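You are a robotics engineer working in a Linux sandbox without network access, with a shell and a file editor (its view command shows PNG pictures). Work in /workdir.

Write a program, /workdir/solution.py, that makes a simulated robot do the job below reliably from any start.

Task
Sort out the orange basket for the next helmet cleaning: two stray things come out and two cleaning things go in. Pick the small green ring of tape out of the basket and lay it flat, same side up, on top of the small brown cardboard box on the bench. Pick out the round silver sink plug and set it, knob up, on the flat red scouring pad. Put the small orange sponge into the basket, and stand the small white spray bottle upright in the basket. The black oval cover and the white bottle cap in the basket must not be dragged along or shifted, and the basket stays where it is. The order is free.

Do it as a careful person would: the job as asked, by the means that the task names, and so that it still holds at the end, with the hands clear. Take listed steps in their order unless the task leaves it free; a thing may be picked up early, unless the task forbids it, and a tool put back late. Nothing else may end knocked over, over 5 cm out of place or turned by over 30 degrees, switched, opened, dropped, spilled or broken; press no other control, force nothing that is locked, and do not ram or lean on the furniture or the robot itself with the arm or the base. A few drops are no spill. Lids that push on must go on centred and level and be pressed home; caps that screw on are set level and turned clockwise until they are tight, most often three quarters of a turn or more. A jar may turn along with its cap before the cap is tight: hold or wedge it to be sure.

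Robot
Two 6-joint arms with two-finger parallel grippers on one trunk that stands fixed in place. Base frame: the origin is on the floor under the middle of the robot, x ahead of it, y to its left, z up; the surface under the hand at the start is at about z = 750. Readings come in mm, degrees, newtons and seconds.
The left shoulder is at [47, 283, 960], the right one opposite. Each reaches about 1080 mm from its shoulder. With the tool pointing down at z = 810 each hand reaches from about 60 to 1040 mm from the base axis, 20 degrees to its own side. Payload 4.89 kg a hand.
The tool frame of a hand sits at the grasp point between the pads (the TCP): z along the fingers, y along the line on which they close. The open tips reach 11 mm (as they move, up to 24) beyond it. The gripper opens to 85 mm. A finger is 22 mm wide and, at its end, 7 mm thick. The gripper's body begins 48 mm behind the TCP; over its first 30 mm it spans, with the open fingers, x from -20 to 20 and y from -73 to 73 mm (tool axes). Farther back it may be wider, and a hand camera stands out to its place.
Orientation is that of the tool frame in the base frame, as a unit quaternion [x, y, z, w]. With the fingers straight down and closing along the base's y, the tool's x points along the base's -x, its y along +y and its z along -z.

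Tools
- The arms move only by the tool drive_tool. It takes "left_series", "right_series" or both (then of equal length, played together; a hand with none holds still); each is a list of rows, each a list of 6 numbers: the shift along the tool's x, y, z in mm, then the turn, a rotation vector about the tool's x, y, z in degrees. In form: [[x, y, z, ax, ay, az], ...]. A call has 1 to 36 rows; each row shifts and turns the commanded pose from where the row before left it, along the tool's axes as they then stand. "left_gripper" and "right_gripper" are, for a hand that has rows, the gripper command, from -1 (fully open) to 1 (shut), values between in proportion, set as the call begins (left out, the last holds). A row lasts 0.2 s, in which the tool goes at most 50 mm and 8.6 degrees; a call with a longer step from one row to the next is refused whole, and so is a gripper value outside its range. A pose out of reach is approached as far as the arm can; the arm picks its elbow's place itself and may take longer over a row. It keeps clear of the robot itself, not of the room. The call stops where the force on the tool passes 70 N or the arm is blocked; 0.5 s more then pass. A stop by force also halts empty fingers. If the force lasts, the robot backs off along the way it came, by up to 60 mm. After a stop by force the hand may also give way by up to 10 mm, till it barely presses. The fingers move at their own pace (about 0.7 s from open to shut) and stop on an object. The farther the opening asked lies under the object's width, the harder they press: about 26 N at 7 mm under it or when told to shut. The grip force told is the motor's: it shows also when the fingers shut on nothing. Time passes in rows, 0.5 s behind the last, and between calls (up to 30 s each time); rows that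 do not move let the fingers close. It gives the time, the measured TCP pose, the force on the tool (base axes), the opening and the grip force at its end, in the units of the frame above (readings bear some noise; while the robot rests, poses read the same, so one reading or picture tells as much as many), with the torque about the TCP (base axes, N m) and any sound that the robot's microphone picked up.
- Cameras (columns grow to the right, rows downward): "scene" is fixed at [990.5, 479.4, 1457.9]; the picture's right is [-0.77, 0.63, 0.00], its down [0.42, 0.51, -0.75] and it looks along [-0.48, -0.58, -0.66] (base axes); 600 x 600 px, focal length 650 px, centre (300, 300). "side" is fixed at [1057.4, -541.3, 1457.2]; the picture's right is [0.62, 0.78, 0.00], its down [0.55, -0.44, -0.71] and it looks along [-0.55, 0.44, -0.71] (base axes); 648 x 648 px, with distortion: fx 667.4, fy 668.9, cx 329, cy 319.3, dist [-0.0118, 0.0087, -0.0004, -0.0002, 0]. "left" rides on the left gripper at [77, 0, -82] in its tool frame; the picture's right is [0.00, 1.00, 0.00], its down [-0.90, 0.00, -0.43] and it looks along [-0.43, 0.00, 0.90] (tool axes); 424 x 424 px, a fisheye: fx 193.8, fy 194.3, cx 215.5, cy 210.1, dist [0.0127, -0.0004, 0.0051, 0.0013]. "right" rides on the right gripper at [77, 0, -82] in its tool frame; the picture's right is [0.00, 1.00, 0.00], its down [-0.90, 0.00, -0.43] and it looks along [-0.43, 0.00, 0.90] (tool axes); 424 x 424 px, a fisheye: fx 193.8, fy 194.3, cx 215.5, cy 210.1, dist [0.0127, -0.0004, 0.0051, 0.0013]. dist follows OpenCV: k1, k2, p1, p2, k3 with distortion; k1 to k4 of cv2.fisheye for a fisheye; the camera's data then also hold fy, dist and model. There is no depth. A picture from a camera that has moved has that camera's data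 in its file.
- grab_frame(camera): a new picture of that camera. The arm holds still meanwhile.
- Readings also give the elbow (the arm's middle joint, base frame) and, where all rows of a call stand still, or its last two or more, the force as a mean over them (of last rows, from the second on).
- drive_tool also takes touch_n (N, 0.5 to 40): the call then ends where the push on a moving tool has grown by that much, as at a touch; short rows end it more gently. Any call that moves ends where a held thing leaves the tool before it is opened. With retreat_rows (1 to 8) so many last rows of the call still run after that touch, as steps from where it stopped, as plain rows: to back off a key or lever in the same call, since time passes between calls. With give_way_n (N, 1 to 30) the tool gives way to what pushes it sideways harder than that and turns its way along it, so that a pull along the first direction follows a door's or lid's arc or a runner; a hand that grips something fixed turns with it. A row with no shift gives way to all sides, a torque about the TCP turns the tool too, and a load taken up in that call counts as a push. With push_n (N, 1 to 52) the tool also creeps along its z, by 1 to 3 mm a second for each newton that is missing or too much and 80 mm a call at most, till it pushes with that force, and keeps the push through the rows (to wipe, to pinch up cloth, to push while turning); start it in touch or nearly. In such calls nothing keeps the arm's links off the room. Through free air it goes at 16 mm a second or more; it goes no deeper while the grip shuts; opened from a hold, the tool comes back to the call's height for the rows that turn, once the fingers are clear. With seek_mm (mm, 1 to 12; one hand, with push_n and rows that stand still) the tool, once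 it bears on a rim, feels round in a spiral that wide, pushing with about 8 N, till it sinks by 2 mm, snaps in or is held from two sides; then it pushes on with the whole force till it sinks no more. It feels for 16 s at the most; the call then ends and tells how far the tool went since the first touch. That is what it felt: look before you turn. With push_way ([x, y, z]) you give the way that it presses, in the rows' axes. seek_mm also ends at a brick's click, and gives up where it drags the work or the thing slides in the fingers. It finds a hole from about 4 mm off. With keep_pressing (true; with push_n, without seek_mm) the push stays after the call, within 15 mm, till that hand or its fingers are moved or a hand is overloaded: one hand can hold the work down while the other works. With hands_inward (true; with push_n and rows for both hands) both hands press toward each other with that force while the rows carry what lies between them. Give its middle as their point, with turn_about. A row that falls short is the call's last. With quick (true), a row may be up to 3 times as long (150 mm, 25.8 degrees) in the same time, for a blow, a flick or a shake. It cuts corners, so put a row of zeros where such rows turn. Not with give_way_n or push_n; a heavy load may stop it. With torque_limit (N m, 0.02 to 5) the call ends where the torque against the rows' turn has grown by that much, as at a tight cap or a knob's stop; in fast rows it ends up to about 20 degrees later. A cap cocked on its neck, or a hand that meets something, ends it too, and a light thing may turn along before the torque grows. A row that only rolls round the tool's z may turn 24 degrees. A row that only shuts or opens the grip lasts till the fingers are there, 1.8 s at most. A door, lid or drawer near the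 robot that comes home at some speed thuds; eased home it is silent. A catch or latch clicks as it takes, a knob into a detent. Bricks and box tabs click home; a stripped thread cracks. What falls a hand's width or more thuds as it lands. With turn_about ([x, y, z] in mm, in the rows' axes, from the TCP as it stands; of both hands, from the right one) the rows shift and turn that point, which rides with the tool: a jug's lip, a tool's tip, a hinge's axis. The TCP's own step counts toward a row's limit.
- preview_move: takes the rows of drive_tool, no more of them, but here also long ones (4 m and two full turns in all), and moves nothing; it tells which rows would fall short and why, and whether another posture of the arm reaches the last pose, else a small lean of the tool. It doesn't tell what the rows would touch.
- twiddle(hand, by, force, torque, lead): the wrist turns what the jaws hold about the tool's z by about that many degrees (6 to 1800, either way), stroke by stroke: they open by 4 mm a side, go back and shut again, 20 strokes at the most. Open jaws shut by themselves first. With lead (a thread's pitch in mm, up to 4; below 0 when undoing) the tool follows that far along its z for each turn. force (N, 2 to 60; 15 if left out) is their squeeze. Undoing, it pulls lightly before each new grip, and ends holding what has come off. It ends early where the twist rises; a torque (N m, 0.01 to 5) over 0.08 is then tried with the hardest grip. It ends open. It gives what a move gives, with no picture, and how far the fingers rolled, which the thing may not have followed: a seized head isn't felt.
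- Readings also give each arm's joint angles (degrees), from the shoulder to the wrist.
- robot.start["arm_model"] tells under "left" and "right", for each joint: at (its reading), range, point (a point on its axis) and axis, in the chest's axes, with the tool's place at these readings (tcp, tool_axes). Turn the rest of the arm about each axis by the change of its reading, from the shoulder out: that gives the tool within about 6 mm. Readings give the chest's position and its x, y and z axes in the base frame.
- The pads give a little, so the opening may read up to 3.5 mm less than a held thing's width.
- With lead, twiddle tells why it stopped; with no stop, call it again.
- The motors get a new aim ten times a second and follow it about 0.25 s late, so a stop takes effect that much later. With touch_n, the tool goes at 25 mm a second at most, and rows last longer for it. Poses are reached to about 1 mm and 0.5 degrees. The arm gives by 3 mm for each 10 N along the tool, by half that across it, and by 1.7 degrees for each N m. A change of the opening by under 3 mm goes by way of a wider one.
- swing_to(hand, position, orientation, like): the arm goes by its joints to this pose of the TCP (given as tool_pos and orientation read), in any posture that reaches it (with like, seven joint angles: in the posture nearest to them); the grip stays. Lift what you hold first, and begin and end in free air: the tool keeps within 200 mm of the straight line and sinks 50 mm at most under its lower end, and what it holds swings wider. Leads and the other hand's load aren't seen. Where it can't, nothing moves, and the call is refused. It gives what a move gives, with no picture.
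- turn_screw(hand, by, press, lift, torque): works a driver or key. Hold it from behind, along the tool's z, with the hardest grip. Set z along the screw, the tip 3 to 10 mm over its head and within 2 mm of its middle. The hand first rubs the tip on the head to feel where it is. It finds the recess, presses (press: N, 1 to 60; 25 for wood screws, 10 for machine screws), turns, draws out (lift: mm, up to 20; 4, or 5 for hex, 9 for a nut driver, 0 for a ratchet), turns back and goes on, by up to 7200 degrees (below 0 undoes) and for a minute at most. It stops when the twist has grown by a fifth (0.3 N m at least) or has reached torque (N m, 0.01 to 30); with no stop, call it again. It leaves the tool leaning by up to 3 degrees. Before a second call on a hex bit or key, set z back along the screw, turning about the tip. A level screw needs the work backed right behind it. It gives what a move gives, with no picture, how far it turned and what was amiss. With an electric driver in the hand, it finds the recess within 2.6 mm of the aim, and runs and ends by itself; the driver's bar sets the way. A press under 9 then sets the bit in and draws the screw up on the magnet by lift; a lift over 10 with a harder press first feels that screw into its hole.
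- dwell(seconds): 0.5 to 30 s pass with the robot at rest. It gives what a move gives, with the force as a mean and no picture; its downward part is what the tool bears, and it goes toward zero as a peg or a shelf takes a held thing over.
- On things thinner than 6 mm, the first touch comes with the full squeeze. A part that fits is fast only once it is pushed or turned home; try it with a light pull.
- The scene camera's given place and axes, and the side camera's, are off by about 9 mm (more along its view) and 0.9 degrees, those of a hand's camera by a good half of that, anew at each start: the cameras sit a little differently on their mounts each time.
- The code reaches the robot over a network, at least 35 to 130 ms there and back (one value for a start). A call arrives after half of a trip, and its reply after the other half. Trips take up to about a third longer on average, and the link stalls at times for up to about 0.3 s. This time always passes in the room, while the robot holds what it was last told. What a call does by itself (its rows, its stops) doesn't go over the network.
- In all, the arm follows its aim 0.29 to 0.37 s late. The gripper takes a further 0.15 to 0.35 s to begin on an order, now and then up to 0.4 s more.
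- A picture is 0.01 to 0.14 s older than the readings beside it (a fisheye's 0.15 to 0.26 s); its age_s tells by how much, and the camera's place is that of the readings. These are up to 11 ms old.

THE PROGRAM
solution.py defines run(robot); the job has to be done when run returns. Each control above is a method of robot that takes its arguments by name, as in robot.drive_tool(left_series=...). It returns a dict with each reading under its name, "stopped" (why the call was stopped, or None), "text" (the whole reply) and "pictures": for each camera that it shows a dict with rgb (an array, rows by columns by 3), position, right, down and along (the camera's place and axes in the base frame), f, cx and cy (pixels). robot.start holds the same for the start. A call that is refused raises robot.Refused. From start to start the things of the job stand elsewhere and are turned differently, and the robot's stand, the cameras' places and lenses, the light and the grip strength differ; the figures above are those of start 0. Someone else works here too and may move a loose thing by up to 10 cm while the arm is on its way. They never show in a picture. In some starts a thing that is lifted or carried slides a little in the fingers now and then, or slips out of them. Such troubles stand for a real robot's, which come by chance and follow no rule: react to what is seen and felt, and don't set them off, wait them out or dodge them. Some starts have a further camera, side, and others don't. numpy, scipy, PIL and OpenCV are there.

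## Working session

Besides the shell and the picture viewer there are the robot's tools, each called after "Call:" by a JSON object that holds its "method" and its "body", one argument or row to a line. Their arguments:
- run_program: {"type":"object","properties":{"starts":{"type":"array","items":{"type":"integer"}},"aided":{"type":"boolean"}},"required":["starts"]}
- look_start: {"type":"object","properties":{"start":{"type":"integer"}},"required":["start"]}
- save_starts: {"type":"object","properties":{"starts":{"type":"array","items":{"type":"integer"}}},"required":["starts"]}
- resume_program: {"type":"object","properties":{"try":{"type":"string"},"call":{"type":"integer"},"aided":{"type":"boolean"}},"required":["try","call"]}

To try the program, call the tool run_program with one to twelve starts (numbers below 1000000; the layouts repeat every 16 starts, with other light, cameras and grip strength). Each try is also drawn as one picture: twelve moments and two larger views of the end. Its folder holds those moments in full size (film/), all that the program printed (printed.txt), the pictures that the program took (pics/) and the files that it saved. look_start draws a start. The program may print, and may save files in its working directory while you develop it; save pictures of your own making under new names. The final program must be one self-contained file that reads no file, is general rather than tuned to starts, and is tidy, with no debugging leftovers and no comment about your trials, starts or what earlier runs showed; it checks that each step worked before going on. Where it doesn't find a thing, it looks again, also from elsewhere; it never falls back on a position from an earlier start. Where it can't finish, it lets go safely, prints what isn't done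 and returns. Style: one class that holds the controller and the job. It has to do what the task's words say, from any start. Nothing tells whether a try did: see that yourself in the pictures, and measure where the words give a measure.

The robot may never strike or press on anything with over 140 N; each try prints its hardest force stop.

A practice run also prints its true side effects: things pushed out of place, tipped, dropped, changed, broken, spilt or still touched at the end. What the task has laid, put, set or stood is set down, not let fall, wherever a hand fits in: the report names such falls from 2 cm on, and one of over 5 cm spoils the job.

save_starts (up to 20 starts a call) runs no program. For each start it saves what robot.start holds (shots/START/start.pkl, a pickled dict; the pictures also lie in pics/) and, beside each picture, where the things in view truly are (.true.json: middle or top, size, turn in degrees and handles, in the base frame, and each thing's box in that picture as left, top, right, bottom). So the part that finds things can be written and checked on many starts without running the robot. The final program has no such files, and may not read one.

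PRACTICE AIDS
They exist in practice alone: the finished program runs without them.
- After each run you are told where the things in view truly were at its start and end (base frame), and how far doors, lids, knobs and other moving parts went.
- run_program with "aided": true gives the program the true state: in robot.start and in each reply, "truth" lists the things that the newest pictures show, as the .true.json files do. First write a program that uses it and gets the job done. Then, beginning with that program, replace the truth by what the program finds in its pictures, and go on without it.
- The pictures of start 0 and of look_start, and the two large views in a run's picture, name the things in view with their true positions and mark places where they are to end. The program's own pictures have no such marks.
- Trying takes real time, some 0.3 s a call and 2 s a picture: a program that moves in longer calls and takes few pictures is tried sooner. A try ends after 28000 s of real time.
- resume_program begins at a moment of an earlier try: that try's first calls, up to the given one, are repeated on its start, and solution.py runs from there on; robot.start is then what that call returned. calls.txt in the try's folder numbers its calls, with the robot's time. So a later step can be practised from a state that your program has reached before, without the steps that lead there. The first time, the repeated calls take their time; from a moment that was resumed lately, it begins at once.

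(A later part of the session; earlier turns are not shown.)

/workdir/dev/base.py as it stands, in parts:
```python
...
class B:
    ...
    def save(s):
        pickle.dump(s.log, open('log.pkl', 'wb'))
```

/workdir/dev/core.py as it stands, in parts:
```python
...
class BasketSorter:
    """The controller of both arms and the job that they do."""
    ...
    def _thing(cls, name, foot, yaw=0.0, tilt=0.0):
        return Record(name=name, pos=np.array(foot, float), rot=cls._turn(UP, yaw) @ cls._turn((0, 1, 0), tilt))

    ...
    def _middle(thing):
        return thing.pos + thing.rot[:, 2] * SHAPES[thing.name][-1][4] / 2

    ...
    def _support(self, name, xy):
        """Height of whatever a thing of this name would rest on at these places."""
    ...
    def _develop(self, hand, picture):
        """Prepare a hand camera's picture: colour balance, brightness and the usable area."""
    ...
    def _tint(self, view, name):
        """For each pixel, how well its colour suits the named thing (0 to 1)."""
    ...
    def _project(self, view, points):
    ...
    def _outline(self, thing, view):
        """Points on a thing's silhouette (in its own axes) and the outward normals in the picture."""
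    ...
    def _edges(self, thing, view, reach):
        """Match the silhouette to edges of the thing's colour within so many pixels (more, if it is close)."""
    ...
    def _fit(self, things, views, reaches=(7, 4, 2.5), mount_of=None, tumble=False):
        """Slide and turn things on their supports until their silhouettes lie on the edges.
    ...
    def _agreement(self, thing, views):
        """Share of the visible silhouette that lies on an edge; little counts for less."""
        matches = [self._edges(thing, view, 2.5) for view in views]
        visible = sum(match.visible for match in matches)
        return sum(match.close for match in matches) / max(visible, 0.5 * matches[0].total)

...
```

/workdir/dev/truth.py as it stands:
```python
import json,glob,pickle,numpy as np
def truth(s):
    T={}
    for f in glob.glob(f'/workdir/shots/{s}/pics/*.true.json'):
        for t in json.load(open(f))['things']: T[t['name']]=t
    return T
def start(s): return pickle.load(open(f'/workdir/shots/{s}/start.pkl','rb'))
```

```bash
cd /workdir; for s in 6 12; do echo "== $s"; grep -E "PLAN|TROUBLE|CHANGED|DONE|TRUTH" runs/007_start$s/dev.txt | cut -c1-200; done
```

```text
== 6
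24 74.4 PLAN right tape ([524.8, -117.9, 774.9], [-116.0, 0.0], 11.7, (62, 0)) 0.1
35 99.0 PLAN right box ([692.9, -354.1, 812.8], [-106.0, 0.0], 12.2, 'box') 0.0
46 123.7 DONE ('tape', 6) True
48 127.4 PLAN right plug ([621.9, -68.2, 787.3], [40.0, -18.0], 11.3, (21, -18)) 0.1
57 142.9 CHANGED plug
60 148.3 PLAN right plug ([622.3, -68.0, 787.3], [40.0, -18.0], 11.3, (21, -18)) 0.1
71 168.8 PLAN right pad ([549.6, -407.2, 793.4], [39.0, -18.0], 16.6, 'pad') 0.0
74 176.0 TRUTH slid plug [ 0.  -0.3 -6. ] tilt 0
76 178.2 TRUTH slid plug [-0.8 -0.5 -5.7] tilt 0
113 247.4 DONE ('plug', 6) True
116 255.8 PLAN left sponge ([469.7, 249.5, 775.6], [-10.0, 0.0], 15.9, (35, 0)) 0.1
127 275.4 PLAN left basket ([524.7, -116.9, 779.6], [-128.0, 0.0], 15.3, 'basket') 0.1
141 314.1 DONE ('sponge', 6) True
145 318.8 PLAN right bottle ([699.3, 94.8, 832.1], [-32.0, -32.0], 15.3, (37, -32)) 0.1
156 341.0 PLAN right basket ([620.5, -78.2, 836.2], [22.0, -32.0], 16.1, 'basket') 0.0
157 343.4 TROUBLE RuntimeError('the bottle slipped out of the fingers')
160 349.1 TRUTH moved bottle [704.0, 93.0, 816.0] -> [703.0, 110.0, 816.0] tilt 0
162 350.5 PLAN left bottle ([697.2, 109.6, 832.1], [-11.0, -32.0], 15.9, (37, -32)) 0.0
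174 379.2 PLAN left basket ([620.8, -78.0, 837.2], [22.0, -32.0], 16.4, 'basket') 0.1
177 384.8 TRUTH slid bottle [ -0.9  -0.8 -22.3] tilt 1
179 388.9 TRUTH slid bottle [ -1.3  -0.3 -22.1] tilt 1
181 392.4 TRUTH slid bottle [ -1.   -0.8 -22. ] tilt 0
190 416.5 DONE ('bottle', 6) True
194 421.2 DONE ('bottle', 3) True
197 425.1 DONE ('sponge', 3) True
249 516.6 DONE ('plug', 3) True
252 529.4 DONE ('tape', 3) True
== 12
24 72.4 PLAN right tape ([533.2, -190.9, 774.9], [77.0, 0.0], 12.8, (62, 0)) 0.1
35 94.3 PLAN right box ([714.1, -402.4, 810.9], [27.0, 0.0], 10.4, 'box') 0.0
46 116.3 DONE ('tape', 6) True
48 120.3 PLAN right plug ([614.1, -120.8, 787.5], [50.0, -26.0], 11.5, (21, -26)) 0.1
59 141.0 PLAN right pad ([505.3, -419.7, 792.6], [57.0, -26.0], 16.6, 'pad') 0.0
63 149.0 TRUTH moved cover [480.0, -232.0, 758.0] -> [478.0, -231.0, 758.0] tilt 0
63 149.0 TRUTH moved cap [570.0, -145.0, 763.0] -> [568.0, -144.0, 763.0] tilt 0
63 149.0 TRUTH moved basket [558.0, -173.0, 815.0] -> [556.0, -171.0, 815.0] tilt 0
73 171.9 DONE ('plug', 6) True
76 180.2 PLAN left sponge ([468.8, 250.8, 775.6], [-10.0, 0.0], 15.9, (35, 0)) 0.1
87 199.6 PLAN left basket ([529.7, -193.6, 779.6], [-113.0, 0.0], 15.4, 'basket') 0.0
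101 237.8 DONE ('sponge', 6) True
106 249.9 PLAN left bottle ([585.7, 424.5, 832.1], [1.0, -32.0], 16.0, (37, -32)) 0.0
117 268.6 PLAN left basket ([611.6, -121.7, 836.0], [52.0, -32.0], 16.2, 'basket') 0.1
134 312.3 DONE ('bottle', 6) True
138 316.9 DONE ('bottle', 3) True
141 320.8 DONE ('sponge', 3) True
143 324.1 DONE ('plug', 3) True
145 327.3 DONE ('tape', 3) True
```

```bash
cd /workdir; awk '$1>=46 && $1<=116' runs/007_start6/dev.txt | cut -c1-190
```

```text
46 123.7 look 16 right [ 693. -357. 1029.]
46 123.7 detect tape ([692.8, -357.1, 790.0], 0, 'tilt', 0, 'err', [-0.2, -0.1]) 0.99
46 123.7 DONE ('tape', 6) True
46 123.7 TRANSFER ('plug', 6)
47 123.7   drive r 13 {} [696.7, -39.7, 947.6] gap 75.8 0.0 F [0.4, -0.1, 0.4] 
48 127.4 look 17 right [ 624.  -66. 1029.]
48 127.4 detect plug ([626.0, -64.8, 754.0], 0, 'tilt', 0, 'err', [-1.0, 0.2]) 0.92
48 127.4 detect cover None None
48 127.4 detect box None None
48 127.4 PLAN right plug ([621.9, -68.2, 787.3], [40.0, -18.0], 11.3, (21, -18)) 0.1
49 127.4   drive r 7 {} [620.8, -69.6, 936.0] gap 75.8 0.1 F [0.0, 0.2, 0.4] 
50 130.7   drive r 6 {'right_gripper': 0.11} [620.9, -69.5, 935.8] gap 38.2 0.1 F [-0.3, 0.9, -0.1] 
51 133.1 look 18 right [ 546. -133.  989.]
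52 133.1   drive r 7 {'touch_n': 5} [622.0, -67.7, 877.1] gap 38.2 0.0 F [0.9, 0.3, 0.4] 
53 136.6 look 19 right [ 547. -131.  931.]
54 136.6   drive r 7 {'touch_n': 5} [622.7, -68.8, 822.3] gap 38.2 0.2 F [-0.2, -0.8, 0.3] 
55 140.0 look 20 right [ 548. -132.  876.]
56 140.0   drive r 10 {'touch_n': 5} [621.0, -67.8, 787.7] gap 38.2 0.1 F [-0.4, -0.1, 0.0] 
57 142.9 look 21 right [ 547. -132.  842.]
57 142.9 detect plug None None
57 142.9 CHANGED plug
58 142.9   drive r 10 {} [620.2, -68.3, 945.0] gap 38.2 0.0 F [0.5, -0.1, 0.2] 
59 146.1   drive r 7 {} [698.1, -37.4, 947.5] gap 38.2 0.0 F [0.9, 0.2, 0.3] 
60 148.3 look 22 right [ 627.  -64. 1029.]
60 148.3 detect plug ([626.4, -64.6, 754.0], 0, 'tilt', 0, 'err', [-0.6, 0.4]) 0.94
60 148.3 detect cover None None
60 148.3 PLAN right plug ([622.3, -68.0, 787.3], [40.0, -18.0], 11.3, (21, -18)) 0.1
61 148.3   drive r 7 {} [621.4, -67.3, 945.3] gap 38.2 0.1 F [-0.4, -0.8, -0.2] 
62 151.7   drive r 6 {'right_gripper': 0.11} [621.4, -67.3, 945.1] gap 38.2 0.2 F [-0.5, 0.9, -0.4] 
63 153.7 look 23 right [ 546. -130.  999.]
64 153.7   drive r 8 {'touch_n': 5} [621.9, -68.9, 877.5] gap 38.2 0.0 F [-1.1, 0.3, -0.1] 
65 157.6 look 24 right [ 547. -132.  931.]
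66 157.6   drive r 7 {'touch_n': 5} [622.6, -69.0, 821.7] gap 38.2 0.0 F [0.3, 0.0, -0.3] 
67 160.9 look 25 right [ 547. -132.  877.]
68 160.9   drive r 10 {'touch_n': 5} [622.5, -67.5, 788.2] gap 38.2 0.1 F [0.9, 0.4, -0.4] 
69 164.1 look 26 right [ 547. -131.  842.]
69 164.1 detect plug ([629.0, -64.2, 754.0], 3, 'tilt', 0, 'err', [2.0, 0.8]) 0.75
70 164.1   drive r 6 {'right_gripper': 1.0} [622.5, -67.5, 788.4] gap 20.7 25.3 F [0.5, 0.1, 0.4] 
71 166.9   drive r 6 {} [621.8, -66.7, 811.7] gap 20.7 24.6 F [0.0, 0.0, -0.3] 
71 168.8 PLAN right pad ([549.6, -407.2, 793.4], [39.0, -18.0], 16.6, 'pad') 0.0
72 168.8   drive r 9 {} [624.1, -67.9, 962.5] gap 20.7 24.7 F [1.3, 0.2, -0.7] 
73 171.5   drive r 19 {} [548.3, -405.8, 854.9] gap 20.7 24.6 F [-1.2, 0.9, -0.6] 
74 176.0 TRUTH slid plug [ 0.  -0.3 -6. ] tilt 0
74 176.0 look 27 right [ 473. -469.  909.]
75 176.0   drive r 4 {'touch_n': 5} [550.1, -408.6, 828.6] gap 20.7 25.5 F [-0.7, -0.4, -0.1] 
76 178.2 TRUTH slid plug [-0.8 -0.5 -5.7] tilt 0
76 178.2 look 28 right [ 475. -471.  882.]
77 178.2   drive r 32 {'touch_n': 3} [549.9, -407.8, 798.7] gap 20.7 25.0 F [0.0, 0.6, 0.4] stopped in row 17 (right hand): the force on the tool changed by as mu
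78 182.4   drive r 6 {'right_gripper': 0.11} [549.8, -407.8, 798.9] gap 37.7 0.0 F [0.3, -0.2, -0.5] 
79 184.8   drive r 7 {} [549.9, -408.2, 828.8] gap 37.7 0.0 F [0.5, 0.3, 0.7] 
80 186.9   drive r 8 {} [549.7, -407.0, 944.0] gap 37.7 0.0 F [1.0, 0.1, 0.7] 
81 189.3   drive r 13 {} [628.4, -424.8, 949.1] gap 37.7 0.0 F [0.2, -0.8, -0.2] 
82 192.7 look 29 right [ 554. -406. 1030.]
82 192.7 detect plug ([702.8, -327.6, 750.0], 39, 'tilt', 0, 'err', [149.8, 77.4]) 0.8
83 192.7   drive r 8 {} [779.2, -331.5, 948.3] gap 37.7 0.0 F [0.2, -0.4, 0.0] 
84 195.3 look 30 right [ 702. -327. 1030.]
84 195.3 detect plug None None
85 195.3   drive r 11 {} [560.5, -356.3, 1037.7] gap 37.7 0.2 F [-0.5, -0.2, -0.1] 
86 198.7 look 31 right [ 484. -346. 1119.]
86 198.7 detect plug ([837.2, -139.9, 750.0], 0, 'tilt', 0, 'err', [284.2, 265.1]) 0.7
87 198.7   drive r 16 {} [875.1, -139.1, 947.4] gap 37.7 0.0 F [0.0, -0.1, -1.1] 
88 203.2 look 32 right [ 800. -153. 1030.]
88 203.2 detect plug None None
88 203.2 detect box ([689.3, -352.9, 750.0], 73, 'tilt', 0, 'err', [-2.7, 2.1]) 0.78
89 203.2   drive r 18 {} [654.8, -524.8, 1035.8] gap 37.7 0.0 F [-0.3, -0.6, 0.1] 
90 208.5 look 33 right [ 584. -495. 1118.]
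90 208.5 detect plug ([555.5, -404.9, 759.0], 0, 'tilt', 0, 'err', [2.5, 0.1]) 0.77
91 208.5   drive r 6 {} [630.9, -422.9, 958.6] gap 37.7 0.0 F [-0.7, -0.4, 0.7] 
92 210.9   drive r 2 {} [629.7, -423.4, 947.9] gap 37.7 0.1 F [-0.3, 0.2, -0.2] 
93 212.1 look 34 right [ 555. -405. 1030.]
93 212.1 detect plug ([702.3, -327.9, 750.0], 41, 'tilt', 0, 'err', [149.3, 77.1]) 0.77
94 212.1   drive r 8 {} [778.3, -332.5, 946.9] gap 37.7 0.1 F [0.7, 0.1, 0.3] 
95 214.9 look 35 right [ 702. -327. 1029.]
95 214.9 detect plug None None
96 214.9   drive r 7 {} [780.8, -332.6, 1050.3] gap 37.7 0.0 F [0.6, -0.5, -0.1] 
97 217.5   drive r 6 {} [675.7, -327.5, 1129.4] gap 37.7 0.0 F [0.5, 0.0, 0.1] 
98 219.4 look 36 right [ 599. -323. 1211.]
98 219.4 detect plug ([552.5, -401.4, 759.0], 0, 'tilt', 0, 'err', [-0.5, 3.6]) 0.57
99 219.4   drive r 6 {} [625.2, -418.6, 1049.5] gap 37.7 0.1 F [1.6, 0.2, 1.0] 
100 221.9   drive r 7 {} [628.6, -419.0, 947.6] gap 37.7 0.1 F [0.1, 0.4, 0.4] 
101 224.1 look 37 right [ 554. -401. 1029.]
101 224.1 detect plug ([702.2, -328.5, 750.0], -36, 'tilt', 0, 'err', [149.2, 76.5]) 0.8
102 224.1   drive r 8 {} [779.0, -333.5, 948.8] gap 37.7 0.0 F [0.3, -0.4, 0.0] 
103 227.0 look 38 right [ 702. -328. 1030.]
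103 227.0 detect plug None None
104 227.0   drive r 17 {} [522.1, -93.1, 1126.7] gap 37.7 0.1 F [1.0, -0.6, -0.1] 
105 231.5 look 39 right [ 451. -121. 1209.]
105 231.5 detect plug ([551.7, -403.0, 759.0], 0, 'tilt', 0, 'err', [-1.3, 2.0]) 0.77
106 231.5   drive r 16 {} [627.2, -418.4, 945.4] gap 37.7 0.1 F [1.0, 0.4, 0.6] 
107 235.9 look 40 right [ 553. -401. 1028.]
107 235.9 detect plug ([702.8, -328.0, 750.0], -32, 'tilt', 0, 'err', [149.8, 77.0]) 0.8
108 235.9   drive r 8 {} [779.0, -334.8, 949.3] gap 37.7 0.0 F [0.0, 0.0, 0.1] 
109 238.9 look 41 right [ 702. -329. 1031.]
109 238.9 detect plug None None
110 238.9   drive r 13 {} [755.9, -75.2, 1125.1] gap 37.7 0.1 F [-0.1, 0.3, -0.1] 
111 242.6 look 42 right [ 682.  -98. 1207.]
111 242.6 detect plug ([553.2, -401.3, 759.0], 0, 'tilt', 0, 'err', [0.2, 3.7]) 0.8
112 242.6   drive r 17 {} [627.7, -419.0, 949.8] gap 37.7 0.1 F [0.9, 0.0, -0.1] 
113 247.4 look 43 right [ 553. -401. 1032.]
113 247.4 detect plug ([552.2, -403.4, 759.0], 0, 'tilt', 0, 'err', [-0.8, 1.6]) 0.56
113 247.4 DONE ('plug', 6) True
113 247.4 TRANSFER ('sponge', 6)
114 247.4   drive r 15 {} [340.2, -539.1, 1128.7] gap 37.7 0.1 F [-0.1, -0.2, 0.0] 
115 251.6   drive l 17 {} [546.9, 243.2, 947.6] gap 85.3 0.0 F [-0.3, 0.7, -0.1] 
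116 255.8 look 44 left [ 470.  249. 1029.]
116 255.8 detect sponge ([469.7, 249.5, 750.0], 170, 'tilt', 0, 'err', [-0.3, -0.5]) 1.0
116 255.8 PLAN left sponge ([469.7, 249.5, 775.6], [-10.0, 0.0], 15.9, (35, 0)) 0.1
```

```bash
cd /workdir; awk '$1>=46 && $1<=64' runs/007_start12/dev.txt | cut -c1-190
```

```text
46 116.3 look 16 right [ 715. -402. 1029.]
46 116.3 detect tape ([712.5, -402.7, 790.0], 0, 'tilt', 0, 'err', [-0.5, 0.3]) 0.99
46 116.3 DONE ('tape', 6) True
46 116.3 TRANSFER ('plug', 6)
47 116.3   drive r 14 {} [691.1, -92.7, 946.9] gap 76.1 0.0 F [0.3, 0.2, -0.1] 
48 120.3 look 17 right [ 617. -114. 1028.]
48 120.3 detect plug ([619.3, -114.6, 754.0], 0, 'tilt', 0, 'err', [-1.7, 0.4]) 1.0
48 120.3 PLAN right plug ([614.1, -120.8, 787.5], [50.0, -26.0], 11.5, (21, -26)) 0.1
49 120.3   drive r 10 {} [613.3, -123.1, 937.8] gap 76.1 0.1 F [0.4, 0.0, -0.2] 
50 123.5   drive r 6 {'right_gripper': 0.11} [613.3, -123.0, 937.8] gap 38.0 0.1 F [0.4, -0.6, 0.4] 
51 126.1 look 18 right [ 546. -203.  977.]
52 126.1   drive r 8 {'touch_n': 5} [615.7, -120.4, 877.3] gap 38.0 0.1 F [-0.9, -0.1, 1.0] 
53 129.7 look 19 right [ 548. -201.  917.]
54 129.7   drive r 7 {'touch_n': 5} [614.9, -119.4, 823.0] gap 38.0 0.0 F [0.1, -0.6, 0.2] 
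55 133.1 look 20 right [ 547. -200.  863.]
56 133.1   drive r 10 {'touch_n': 5} [612.2, -121.2, 786.3] gap 38.0 0.1 F [0.1, -0.7, 0.7] 
57 136.0 look 21 right [ 544. -201.  826.]
57 136.0 detect plug ([622.3, -111.9, 754.0], -9, 'tilt', 0, 'err', [1.3, 3.1]) 0.58
58 136.0   drive r 6 {'right_gripper': 1.0} [612.2, -121.2, 787.6] gap 20.7 24.6 F [-1.1, 0.2, 2.5] 
59 139.0   drive r 6 {} [612.6, -120.5, 811.4] gap 20.7 24.7 F [0.1, -0.4, 0.0] 
59 141.0 PLAN right pad ([505.3, -419.7, 792.6], [57.0, -26.0], 16.6, 'pad') 0.0
60 141.0   drive r 9 {} [611.6, -120.7, 961.2] gap 20.7 24.8 F [-0.2, -0.4, -0.1] 
61 143.6   drive r 17 {} [507.9, -420.4, 942.8] gap 20.7 24.9 F [-0.2, -0.5, -0.8] 
62 147.8   drive r 2 {} [506.0, -419.5, 942.5] gap 20.7 24.7 F [-0.2, -0.5, -0.3] 
63 149.0 TRUTH moved cover [480.0, -232.0, 758.0] -> [478.0, -231.0, 758.0] tilt 0
63 149.0 TRUTH moved cap [570.0, -145.0, 763.0] -> [568.0, -144.0, 763.0] tilt 0
63 149.0 TRUTH moved basket [558.0, -173.0, 815.0] -> [556.0, -171.0, 815.0] tilt 0
63 149.0 look 22 right [ 449. -508.  982.]
64 149.0   drive r 7 {'touch_n': 5} [503.4, -420.1, 884.3] gap 20.7 24.4 F [0.8, -0.6, -0.4] 
```

```bash
cd /workdir; cat dev/sv.py; python3 dev/sv.py 007_start6 21,29,31,43 2 1.3
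```

```text
import sys,pickle,numpy as np,cv2
from PIL import Image
def sv(run,ids,cols=4,scale=1.0,out='out/a.png'):
    V=pickle.load(open(f'/workdir/runs/{run}/views.pkl','rb'))
    ims=[]
    for i in ids:
        im=V[i]['picture']['rgb'].copy()
        im=cv2.resize(im,None,fx=scale,fy=scale,interpolation=cv2.INTER_CUBIC)
        cv2.putText(im,f"{i} n{V[i]['n']}",(4,16),0,0.55,(255,255,0),1); ims.append(im)
    while len(ims)%cols: ims.append(0*ims[0])
    Image.fromarray(np.vstack([np.hstack(ims[k:k+cols]) for k in range(0,len(ims),cols)])).save('/workdir/'+out)
if __name__=='__main__':
    ids=[int(a) for a in sys.argv[2].split(',')]
    sv(sys.argv[1],ids,min(len(ids),int(sys.argv[3]) if len(sys.argv)>3 else 4),float(sys.argv[4]) if len(sys.argv)>4 else 1.0)
```

View /workdir/out/a.png

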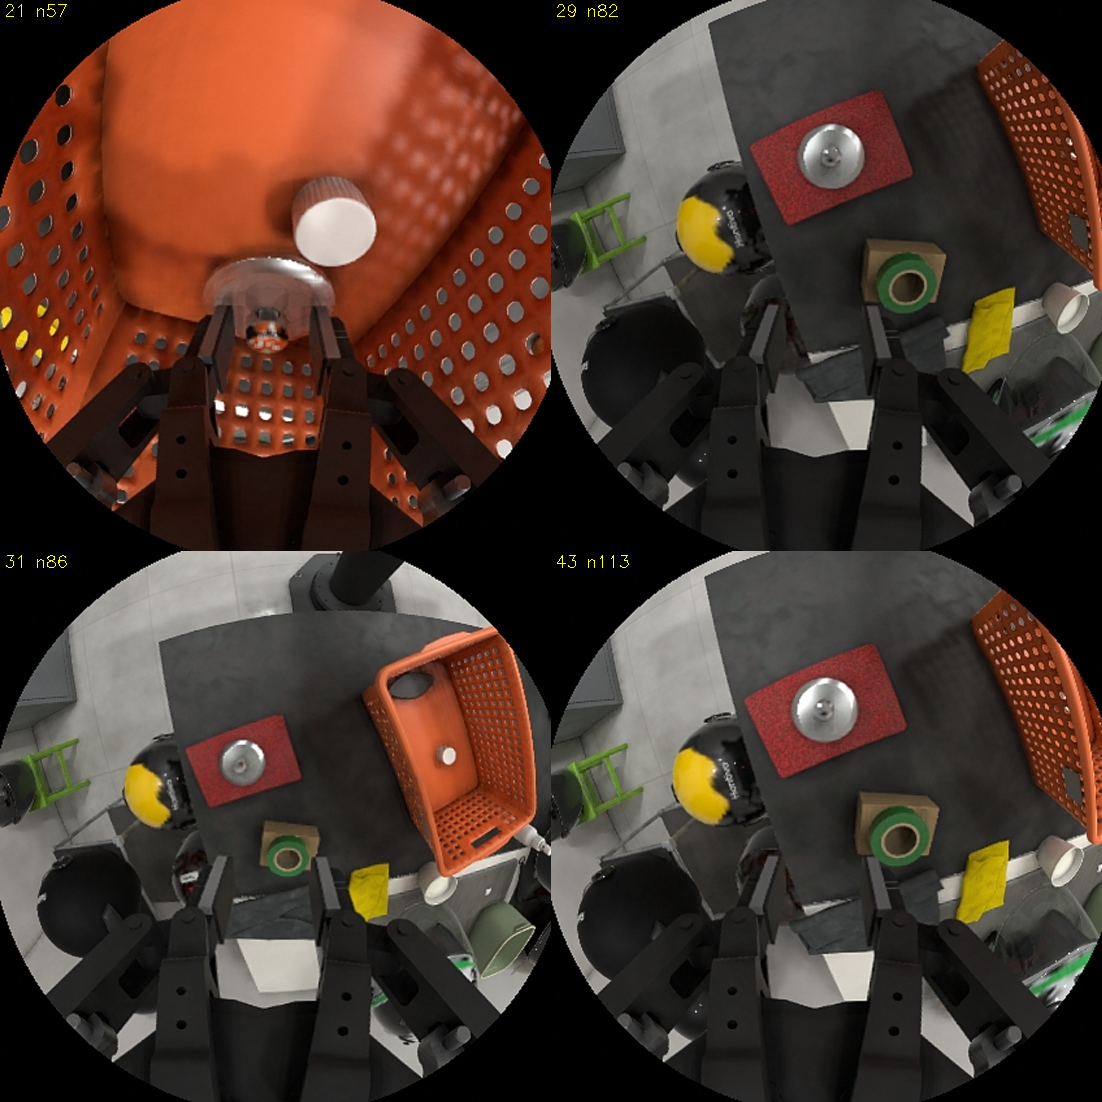

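```bash
cd /workdir/dev; cat > rv.py <<'EOF'
"""replay a logged view offline: ctl(run,i) -> (controller, view, entry)"""
import pickle,numpy as np,cv2,copy,importlib,sys
sys.path.insert(0,'/workdir/dev')
from scipy.spatial.transform import Rotation
from PIL import Image
import core
from core import *
from truth import start
_V={}
def views(run):
    if run not in _V: _V[run]=pickle.load(open(f'/workdir/runs/{run}/views.pkl','rb'))
    return _V[run]
class Rb:
    Refused=KeyError
    start=start(0)
def ctl(run,i):
    e=views(run)[i]
    c=BasketSorter(Rb()); h=e['hand']
    c.reading=dict(c.reading); c.reading[h+'_tool_pos']=e['tool'].pos; c.reading[h+'_orientation']=Rotation.from_matrix(e['tool'].rot).as_quat(); c.reading[h+'_finger_gap']=e['gap']
    c.things=copy.deepcopy(e['things']); c.held=copy.deepcopy(e['held']); c.mount=copy.deepcopy(e['mount']); c.grey=copy.deepcopy(e['grey']); c.helmet=e['helmet']
    return c,c._develop(h,e['picture']),e
def crop(c,v,things,half=45,z=5,tint=None,reach=2.5):
    im=v.picture['rgb'].copy() if tint is None else np.dstack([c._tint(v,tint)*255]*3).astype(np.uint8)
    p=c._project(v,c._middle(things[0])[None])[0]
    M=np.array([[z,0,-z*(p[0]-half)],[0,z,-z*(p[1]-half)]],float)
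    im=cv2.warpAffine(im,M,(int(2*half*z),int(2*half*z)),flags=cv2.INTER_CUBIC)
    for t in things:
        pts,_=c._outline(t,v); px=c._project(v,t.pos+pts@t.rot.T)
        for q in px: cv2.circle(im,tuple(int(a) for a in (q-p+half)*z),1,(0,255,255),-1)
        m=c._edges(t,v,reach)
        for q in m.pixels: cv2.circle(im,tuple(int(a) for a in (q-p+half)*z),1,(0,0,255),-1)
    return im
def sheet(ims,cols,out='/workdir/out/a.png'):
    ims=list(ims)
    while len(ims)%cols: ims.append(0*ims[0])
    Image.fromarray(np.vstack([np.hstack(ims[k:k+cols]) for k in range(0,len(ims),cols)])).save(out)
EOF
cat > t4.py <<'EOF'
from rv import *
ims=[]
for run,i in (('007_start6',29),('007_start6',43),('007_start6',17)):
    c,v,e=ctl(run,i); t=e['truth']['plug']; print(t)
    p=c._thing('plug',[*t['centre'][:2],c._support('plug',np.array(t['centre'][:2]))]); c._fit([p],[v]); print(p.pos,c._agreement(p,[v]))
    ims+=[crop(c,v,[p],36,5),crop(c,v,[p],36,5,'plug')]
    hsv=cv2.cvtColor(v.rgb,cv2.COLOR_RGB2HSV); q=c._project(v,p.pos[None])[0].astype(int)
    print(np.round(hsv[q[1],q[0]-32:q[0]-14].T,2))
sheet(ims[::2]+ims[1::2],3)
EOF
python3 t4.py
```

```text
{'name': 'plug', 'centre': [553.0, -405.0, 772.0], 'size': [68.0, 68.0, 27.0], 'yaw': 26.0, 'tilt': 0, 'foot_top_z': [759.0, 786.0], 'handles': [[553.0, -405.0, 781.0]]}
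[ 552.38394754 -403.91137773  759.        ] 0.6470588235294118
[[3.5976e+02 3.5946e+02 3.5966e+02 3.5985e+02 7.0000e-02 3.3000e-01
  3.5991e+02 3.5857e+02 3.5536e+02 3.2576e+02 2.2298e+02 2.1813e+02
  2.1782e+02 2.1693e+02 2.1725e+02 2.1555e+02 2.1308e+02 2.1049e+02]
 [6.1000e-01 5.9000e-01 5.9000e-01 5.8000e-01 5.7000e-01 5.2000e-01
  3.8000e-01 2.0000e-01 7.0000e-02 2.0000e-02 3.0000e-02 5.0000e-02
  6.0000e-02 6.0000e-02 6.0000e-02 6.0000e-02 6.0000e-02 6.0000e-02]
 [2.2900e+00 2.3100e+00 2.2900e+00 2.1700e+00 2.0100e+00 1.8900e+00
  1.8500e+00 1.8800e+00 1.8500e+00 1.7800e+00 2.0900e+00 3.2700e+00
  4.2000e+00 4.3600e+00 4.2100e+00 4.0300e+00 3.8600e+00 3.6500e+00]]
{'name': 'plug', 'centre': [553.0, -405.0, 772.0], 'size': [68.0, 68.0, 27.0], 'yaw': 26.0, 'tilt': 0, 'foot_top_z': [759.0, 786.0], 'handles': [[553.0, -405.0, 781.0]]}
[ 552.23015641 -403.35910468  759.        ] 0.5647058823529412
[[3.9000e-01 3.5994e+02 3.5928e+02 3.5907e+02 3.5904e+02 3.5889e+02
  3.5782e+02 3.5377e+02 3.3824e+02 2.2356e+02 2.1957e+02 2.2379e+02
  2.2483e+02 2.2458e+02 2.2302e+02 2.2057e+02 2.1828e+02 2.1546e+02]
 [5.8000e-01 5.8000e-01 5.8000e-01 5.8000e-01 5.4000e-01 4.3000e-01
  2.5000e-01 1.0000e-01 2.0000e-02 2.0000e-02 4.0000e-02 5.0000e-02
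  6.0000e-02 6.0000e-02 6.0000e-02 6.0000e-02 6.0000e-02 6.0000e-02]
 [2.6200e+00 2.6000e+00 2.5000e+00 2.3500e+00 2.1800e+00 2.1100e+00
  2.1400e+00 2.1000e+00 2.0500e+00 2.2600e+00 3.2300e+00 4.4000e+00
  4.7500e+00 4.7500e+00 4.7300e+00 4.6700e+00 4.5300e+00 4.3400e+00]]
{'name': 'plug', 'centre': [627.0, -65.0, 767.0], 'size': [68.0, 68.0, 27.0], 'yaw': 23.0, 'tilt': 0, 'foot_top_z': [754.0, 781.0], 'handles': [[627.0, -65.0, 776.0]]}
[625.95158799 -64.80218834 754.        ] 0.9176470588235294
[[15.37 15.45 15.47 15.55 15.59 15.38 14.76 13.57 12.09 11.09 10.47  9.68
   8.77  8.79  9.02  8.81  7.71  7.16]
 [ 0.73  0.73  0.73  0.73  0.73  0.7   0.64  0.54  0.44  0.38  0.34  0.3
   0.26  0.23  0.21  0.19  0.17  0.15]
 [ 3.42  3.36  3.29  3.17  2.99  2.81  2.63  2.5   2.48  2.48  2.45  2.29
   2.18  2.17  2.18  2.19  2.16  2.11]]
```

View /workdir/out/a.png

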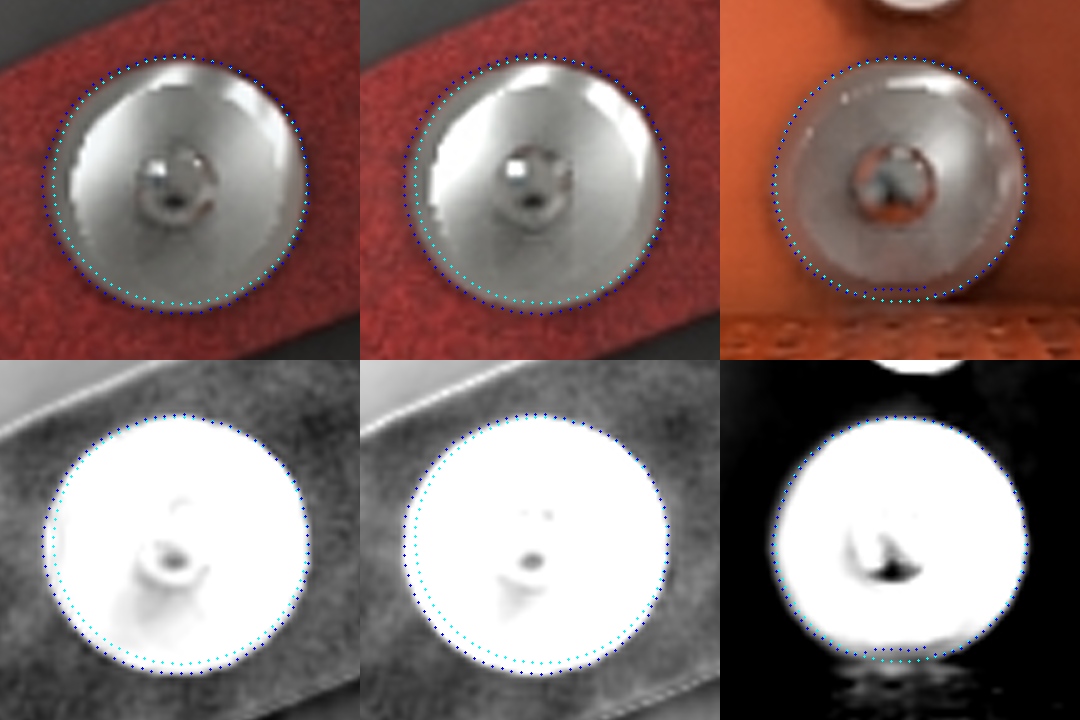

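```bash
cd /workdir; cat > dev/t5.py <<'EOF'
import re,glob,numpy as np
E=[];
for f in sorted(glob.glob('runs/007*/dev.txt')):
    L=open(f).read().split('\n'); goal=None; seq=[]; prev=None
    for l in L:
        m=re.search(r'PLAN \w+ (\w+) \((\[.*?\]), (\[.*?\])',l)
        if m:
            if len(seq)>1: E.append(np.array(seq))
            goal=np.array(eval(m[2])); seq=[]; nm=m[1]; att=m[3]; continue
        m=re.search(r'drive \w (\d+) (\{.*?\}) (\[.*?\]) gap ([\d.]+) ([\d.]+) F (\[.*?\])(.*)',l)
        if m and goal is not None:
            p=np.array(eval(m[3]))
            if "gripper': 1.0" in m[2]:
                print(f[5:17],nm,att,'close: off',np.round(p-goal,1),'dz',round(p[2]-prev[2],1),'gap',m[4],'F',m[6])
            if "'touch_n': 3" in m[2]: print('      ',nm,'touch dz',round(p[2]-goal[2],1),'F',m[6])
            if 'gripper' not in m[2] and np.linalg.norm((p-goal)[:2])<5 and len(seq)<4: seq.append((p-goal)[:2])
            prev=p
a=np.vstack([e[:-1] for e in E]); b=np.vstack([e[1:] for e in E])
print(len(a),a.std(0),b.std(0),np.corrcoef(a.ravel(),b.ravel())[0,1])
EOF
python3 dev/t5.py | grep -vE "^ .*(box|basket)" | grep -E "plug|pad|^[0-9]+ \["; python3 dev/t5.py | grep -E "box|basket|bottle|tape|sponge" | cut -c1-110 | head -50
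```

```text
007_start10/ plug [1.0, -18.0] close: off [-0.8  1.3  0.4] dz 0.2 gap 20.8 F [-0.4, -0.5, 0.4]
       pad touch dz -0.4 F [-0.6, -0.5, 0.1]
007_start11/ plug [181.0, -18.0] close: off [-0.2 -0.1  0.3] dz 1.0 gap 20.8 F [0.4, 0.5, 3.4]
       pad touch dz 0.1 F [-0.5, -1.1, 0.3]
007_start12/ plug [50.0, -26.0] close: off [-1.9 -0.4  0.1] dz 1.3 gap 20.7 F [-1.1, 0.2, 2.5]
       pad touch dz -0.5 F [0.0, -0.1, 0.2]
007_start13/ plug [20.0, -18.0] close: off [0.3 0.4 0.1] dz 0.5 gap 20.9 F [0.6, -0.1, 2.6]
       pad touch dz -0.2 F [0.0, -0.3, -0.4]
007_start2/d plug [10.0, 26.0] close: off [-0.9 -0.5  0. ] dz 0.7 gap 20.6 F [0.2, -0.1, 2.9]
       pad touch dz -0.3 F [0.3, -0.2, -0.2]
007_start4/d plug [100.0, -18.0] close: off [ 0.3 -0.6  0.3] dz 0.0 gap 20.9 F [-0.5, 0.2, 0.6]
       pad touch dz -0.4 F [-0.2, 0.0, 0.7]
007_start6/d plug [40.0, -18.0] close: off [0.2 0.5 1.1] dz 0.2 gap 20.7 F [0.5, 0.1, 0.4]
       pad touch dz 5.3 F [0.0, 0.6, 0.4]
007_start9/d plug [-68.0, -18.0] close: off [-1.2  0.1  0. ] dz 0.3 gap 20.6 F [0.3, -0.3, 1.4]
       pad touch dz -0.9 F [0.5, 0.6, 0.4]
180 [0.86145799 0.73977474] [0.77077702 0.70069983] -0.16055496075193013
007_start10/ tape [22.0, 0.0] close: off [ 0.  -0.6  0. ] dz 0.2 gap 61.3 F [-1.0, -0.4, -0.4]
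       box touch dz -0.1 F [-0.4, -0.5, 2.2]
007_start10/ sponge [-11.0, 0.0] close: off [0.7 0.3 1.5] dz 0.7 gap 9.8 F [-0.4, 0.1, 2.3]
       basket touch dz 0.6 F [-0.1, 0.7, 0.5]
007_start10/ bottle [-9.0, -32.0] close: off [ 0.2  0.3 -1. ] dz 0.1 gap 36.5 F [0.7, -0.5, 1.7]
       basket touch dz 0.1 F [1.7, -0.4, 1.0]
007_start11/ tape [28.0, 0.0] close: off [ 1.4 -0.3  0.3] dz 0.2 gap 60.7 F [-0.1, -0.3, 0.0]
       box touch dz 0.1 F [-0.9, 1.0, 0.5]
007_start11/ sponge [-11.0, 0.0] close: off [ 0.8 -0.3  0.8] dz 1.0 gap 7.5 F [-0.5, 0.5, 2.2]
       basket touch dz 0.5 F [0.2, 0.5, 0.7]
007_start11/ bottle [-95.0, 32.0] close: off [0.6 0.3 0.2] dz 0.1 gap 36.8 F [0.6, -1.1, 0.3]
       basket touch dz 0.0 F [-0.2, 0.5, 1.2]
007_start12/ tape [77.0, 0.0] close: off [-0.1  0.5  0. ] dz 0.2 gap 60.8 F [0.5, -0.3, -0.5]
       box touch dz 0.1 F [-0.4, -0.6, 0.8]
007_start12/ sponge [-10.0, 0.0] close: off [-0.3 -0.5  0. ] dz 0.5 gap 9.2 F [1.4, 0.2, 0.6]
       basket touch dz -0.1 F [0.3, -1.1, 1.9]
007_start12/ bottle [1.0, -32.0] close: off [-0.1 -0.3 -0.1] dz 0.2 gap 36.8 F [-0.1, 0.4, 0.0]
       basket touch dz 0.2 F [0.7, -0.1, -0.4]
007_start13/ tape [-144.0, 0.0] close: off [-0.1  0.9  0.5] dz 0.2 gap 61.5 F [0.7, -0.6, 0.8]
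       box touch dz -0.2 F [0.5, -0.1, 1.5]
007_start13/ sponge [-10.0, 0.0] close: off [0.2 0.5 0.5] dz 1.0 gap 7.6 F [1.1, 1.0, 2.4]
       basket touch dz 0.2 F [-0.4, -0.4, 2.2]
007_start13/ bottle [18.0, -32.0] close: off [ 0.1 -0.1 -0.4] dz 0.1 gap 36.8 F [-0.4, -0.1, 0.3]
       basket touch dz -0.1 F [0.0, 0.1, 1.2]
007_start2/d tape [35.0, 0.0] close: off [-0.1 -0.5  1.7] dz 0.1 gap 61.7 F [0.7, 0.7, -0.1]
       box touch dz -0.1 F [0.7, 0.5, 0.8]
007_start2/d sponge [-100.0, -18.0] close: off [ 0.7 -1.   0.7] dz 0.9 gap 11.1 F [0.5, 0.5, 3.3]
       basket touch dz 14.6 F [-0.2, -0.4, 1.9]
007_start2/d bottle [89.0, 32.0] close: off [0.  0.9 1.7] dz 0.1 gap 36.7 F [0.9, 0.3, 0.9]
       basket touch dz 0.0 F [-0.5, -1.3, 1.3]
007_start4/d tape [-56.0, 0.0] close: off [0.2 0.2 0.6] dz 0.2 gap 61.4 F [-0.2, 0.0, -0.5]
       box touch dz 0.2 F [-0.1, 0.1, 0.1]
007_start4/d sponge [-100.0, 0.0] close: off [-0.1 -1.4  1.9] dz 0.6 gap 10.9 F [-0.4, -0.8, 2.0]
       basket touch dz 16.2 F [-0.2, 0.1, 2.8]
007_start4/d bottle [-43.0, -32.0] close: off [-0.5  0.   1.1] dz 0.2 gap 36.9 F [0.5, 0.5, 0.3]
       basket touch dz 0.1 F [0.3, 0.6, -0.3]
007_start6/d tape [-116.0, 0.0] close: off [1.9 1.5 1.9] dz 0.3 gap 60.9 F [0.0, -0.6, -0.3]
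       box touch dz 0.2 F [-0.1, 1.1, 1.0]
007_start6/d sponge [-10.0, 0.0] close: off [-0.6 -1.   0. ] dz 0.6 gap 9.4 F [-0.1, 0.1, 1.5]
       basket touch dz 0.1 F [-0.5, -0.1, 2.4]
007_start6/d bottle [-32.0, -32.0] close: off [-0.3  0.   0.1] dz -0.8 gap 36.6 F [0.0, 0.2, 0.0]
007_start6/d bottle [-11.0, -32.0] close: off [0.9 0.6 1.1] dz 0.1 gap 36.7 F [-0.4, -0.1, -0.1]
       basket touch dz 22.7 F [-0.1, -0.1, -0.7]
007_start9/d tape [127.0, 0.0] close: off [-0.1 -0.9  0.4] dz 0.1 gap 62.0 F [-0.1, 0.6, 0.1]
       box touch dz -0.2 F [0.3, -0.3, -0.8]
007_start9/d sponge [-9.0, 0.0] close: off [ 1.  -1.  -0.1] dz 0.2 gap 10.4 F [0.0, 0.9, 2.0]
       basket touch dz 0.0 F [-1.1, -0.3, 1.6]
007_start9/d bottle [-21.0, -32.0] close: off [0.3 1.  0.9] dz 0.1 gap 37.0 F [0.8, 0.1, 3.6]
       basket touch dz 0.1 F [0.1, 0.4, 0.0]
```

```bash
cd /workdir/dev; python3 - <<'EOF'
import pickle
V=pickle.load(open('/workdir/runs/006_start1/views.pkl','rb'))
print(len(V),V[12].keys()); print(V[12]['things'].get('basket'), V[12]['held'])
print([ (i,v['held']) for i,v in enumerate(V) if v['held']][:1])
EOF
nproc; free -g | head -2; for s in 2 4 9 10 11 13; do echo "== $s $(wc -l < /workdir/runs/007_start$s/calls.txt)"; grep -E "TROUBLE|CHANGED|TRUTH|None None" /workdir/runs/007_start$s/dev.txt | cut -c1-120 | grep -v "cover None" | head -12; done
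```

```text
42 dict_keys(['n', 'hand', 'picture', 'tool', 'gap', 'truth', 'things', 'held', 'mount', 'grey'])
namespace(name='basket', pos=array([ 592.68634033, -106.71878248,  750.        ]), rot=array([[ 0.9474866 , -0.31979548,  0.        ],
       [ 0.31979548,  0.9474866 ,  0.        ],
       [ 0.        ,  0.        ,  1.        ]])) namespace(name='tape', hand='right', width=62.0, gap=76, pos=array([ 0.27525166, -0.        , 21.79868256]), rot=array([[-0.97526336, -0.22100486, -0.00427022],
       [-0.2210122 ,  0.97527014,  0.00132545],
       [ 0.00387168,  0.00223643, -0.99999   ]]))
[(12, namespace(name='tape', hand='right', width=62.0, gap=76, pos=array([ 0.27525166, -0.        , 21.79868256]), rot=array([[-0.97526336, -0.22100486, -0.00427022],
       [-0.2210122 ,  0.97527014,  0.00132545],
       [ 0.00387168,  0.00223643, -0.99999   ]])))]
2
               total        used        free      shared  buff/cache   available
Mem:               3           0           3           0           0           3
== 2 141
87 207.9 TRUTH slid sponge [  4.6   0.5 -13.3] tilt None
89 210.6 TRUTH slid sponge [  4.1  -0.1 -13.4] tilt None
91 214.0 TRUTH slid sponge [  4.8   0.4 -13.8] tilt None
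== 4 148
31 86.1 CHANGED tape
34 93.4 CHANGED None
97 230.3 TRUTH slid sponge [  0.5   5.2 -15. ] tilt None
99 232.6 TRUTH slid sponge [  0.6   5.2 -14.2] tilt None
== 9 147
24 75.4 CHANGED None
33 94.5 detect cap None None
40 108.8 CHANGED box
== 10 143
31 83.2 detect plug None None
== 11 159
70 166.1 detect plug None None
70 166.1 detect plug None None
75 173.7 detect plug None None
79 180.8 detect plug None None
85 189.4 detect plug None None
85 189.4 detect plug None None
101 219.1 detect bottle None None
== 13 145
116 262.5 CHANGED basket
119 267.1 TRUTH slid bottle [ 1.6 -0.2 -0.4] tilt 32
```

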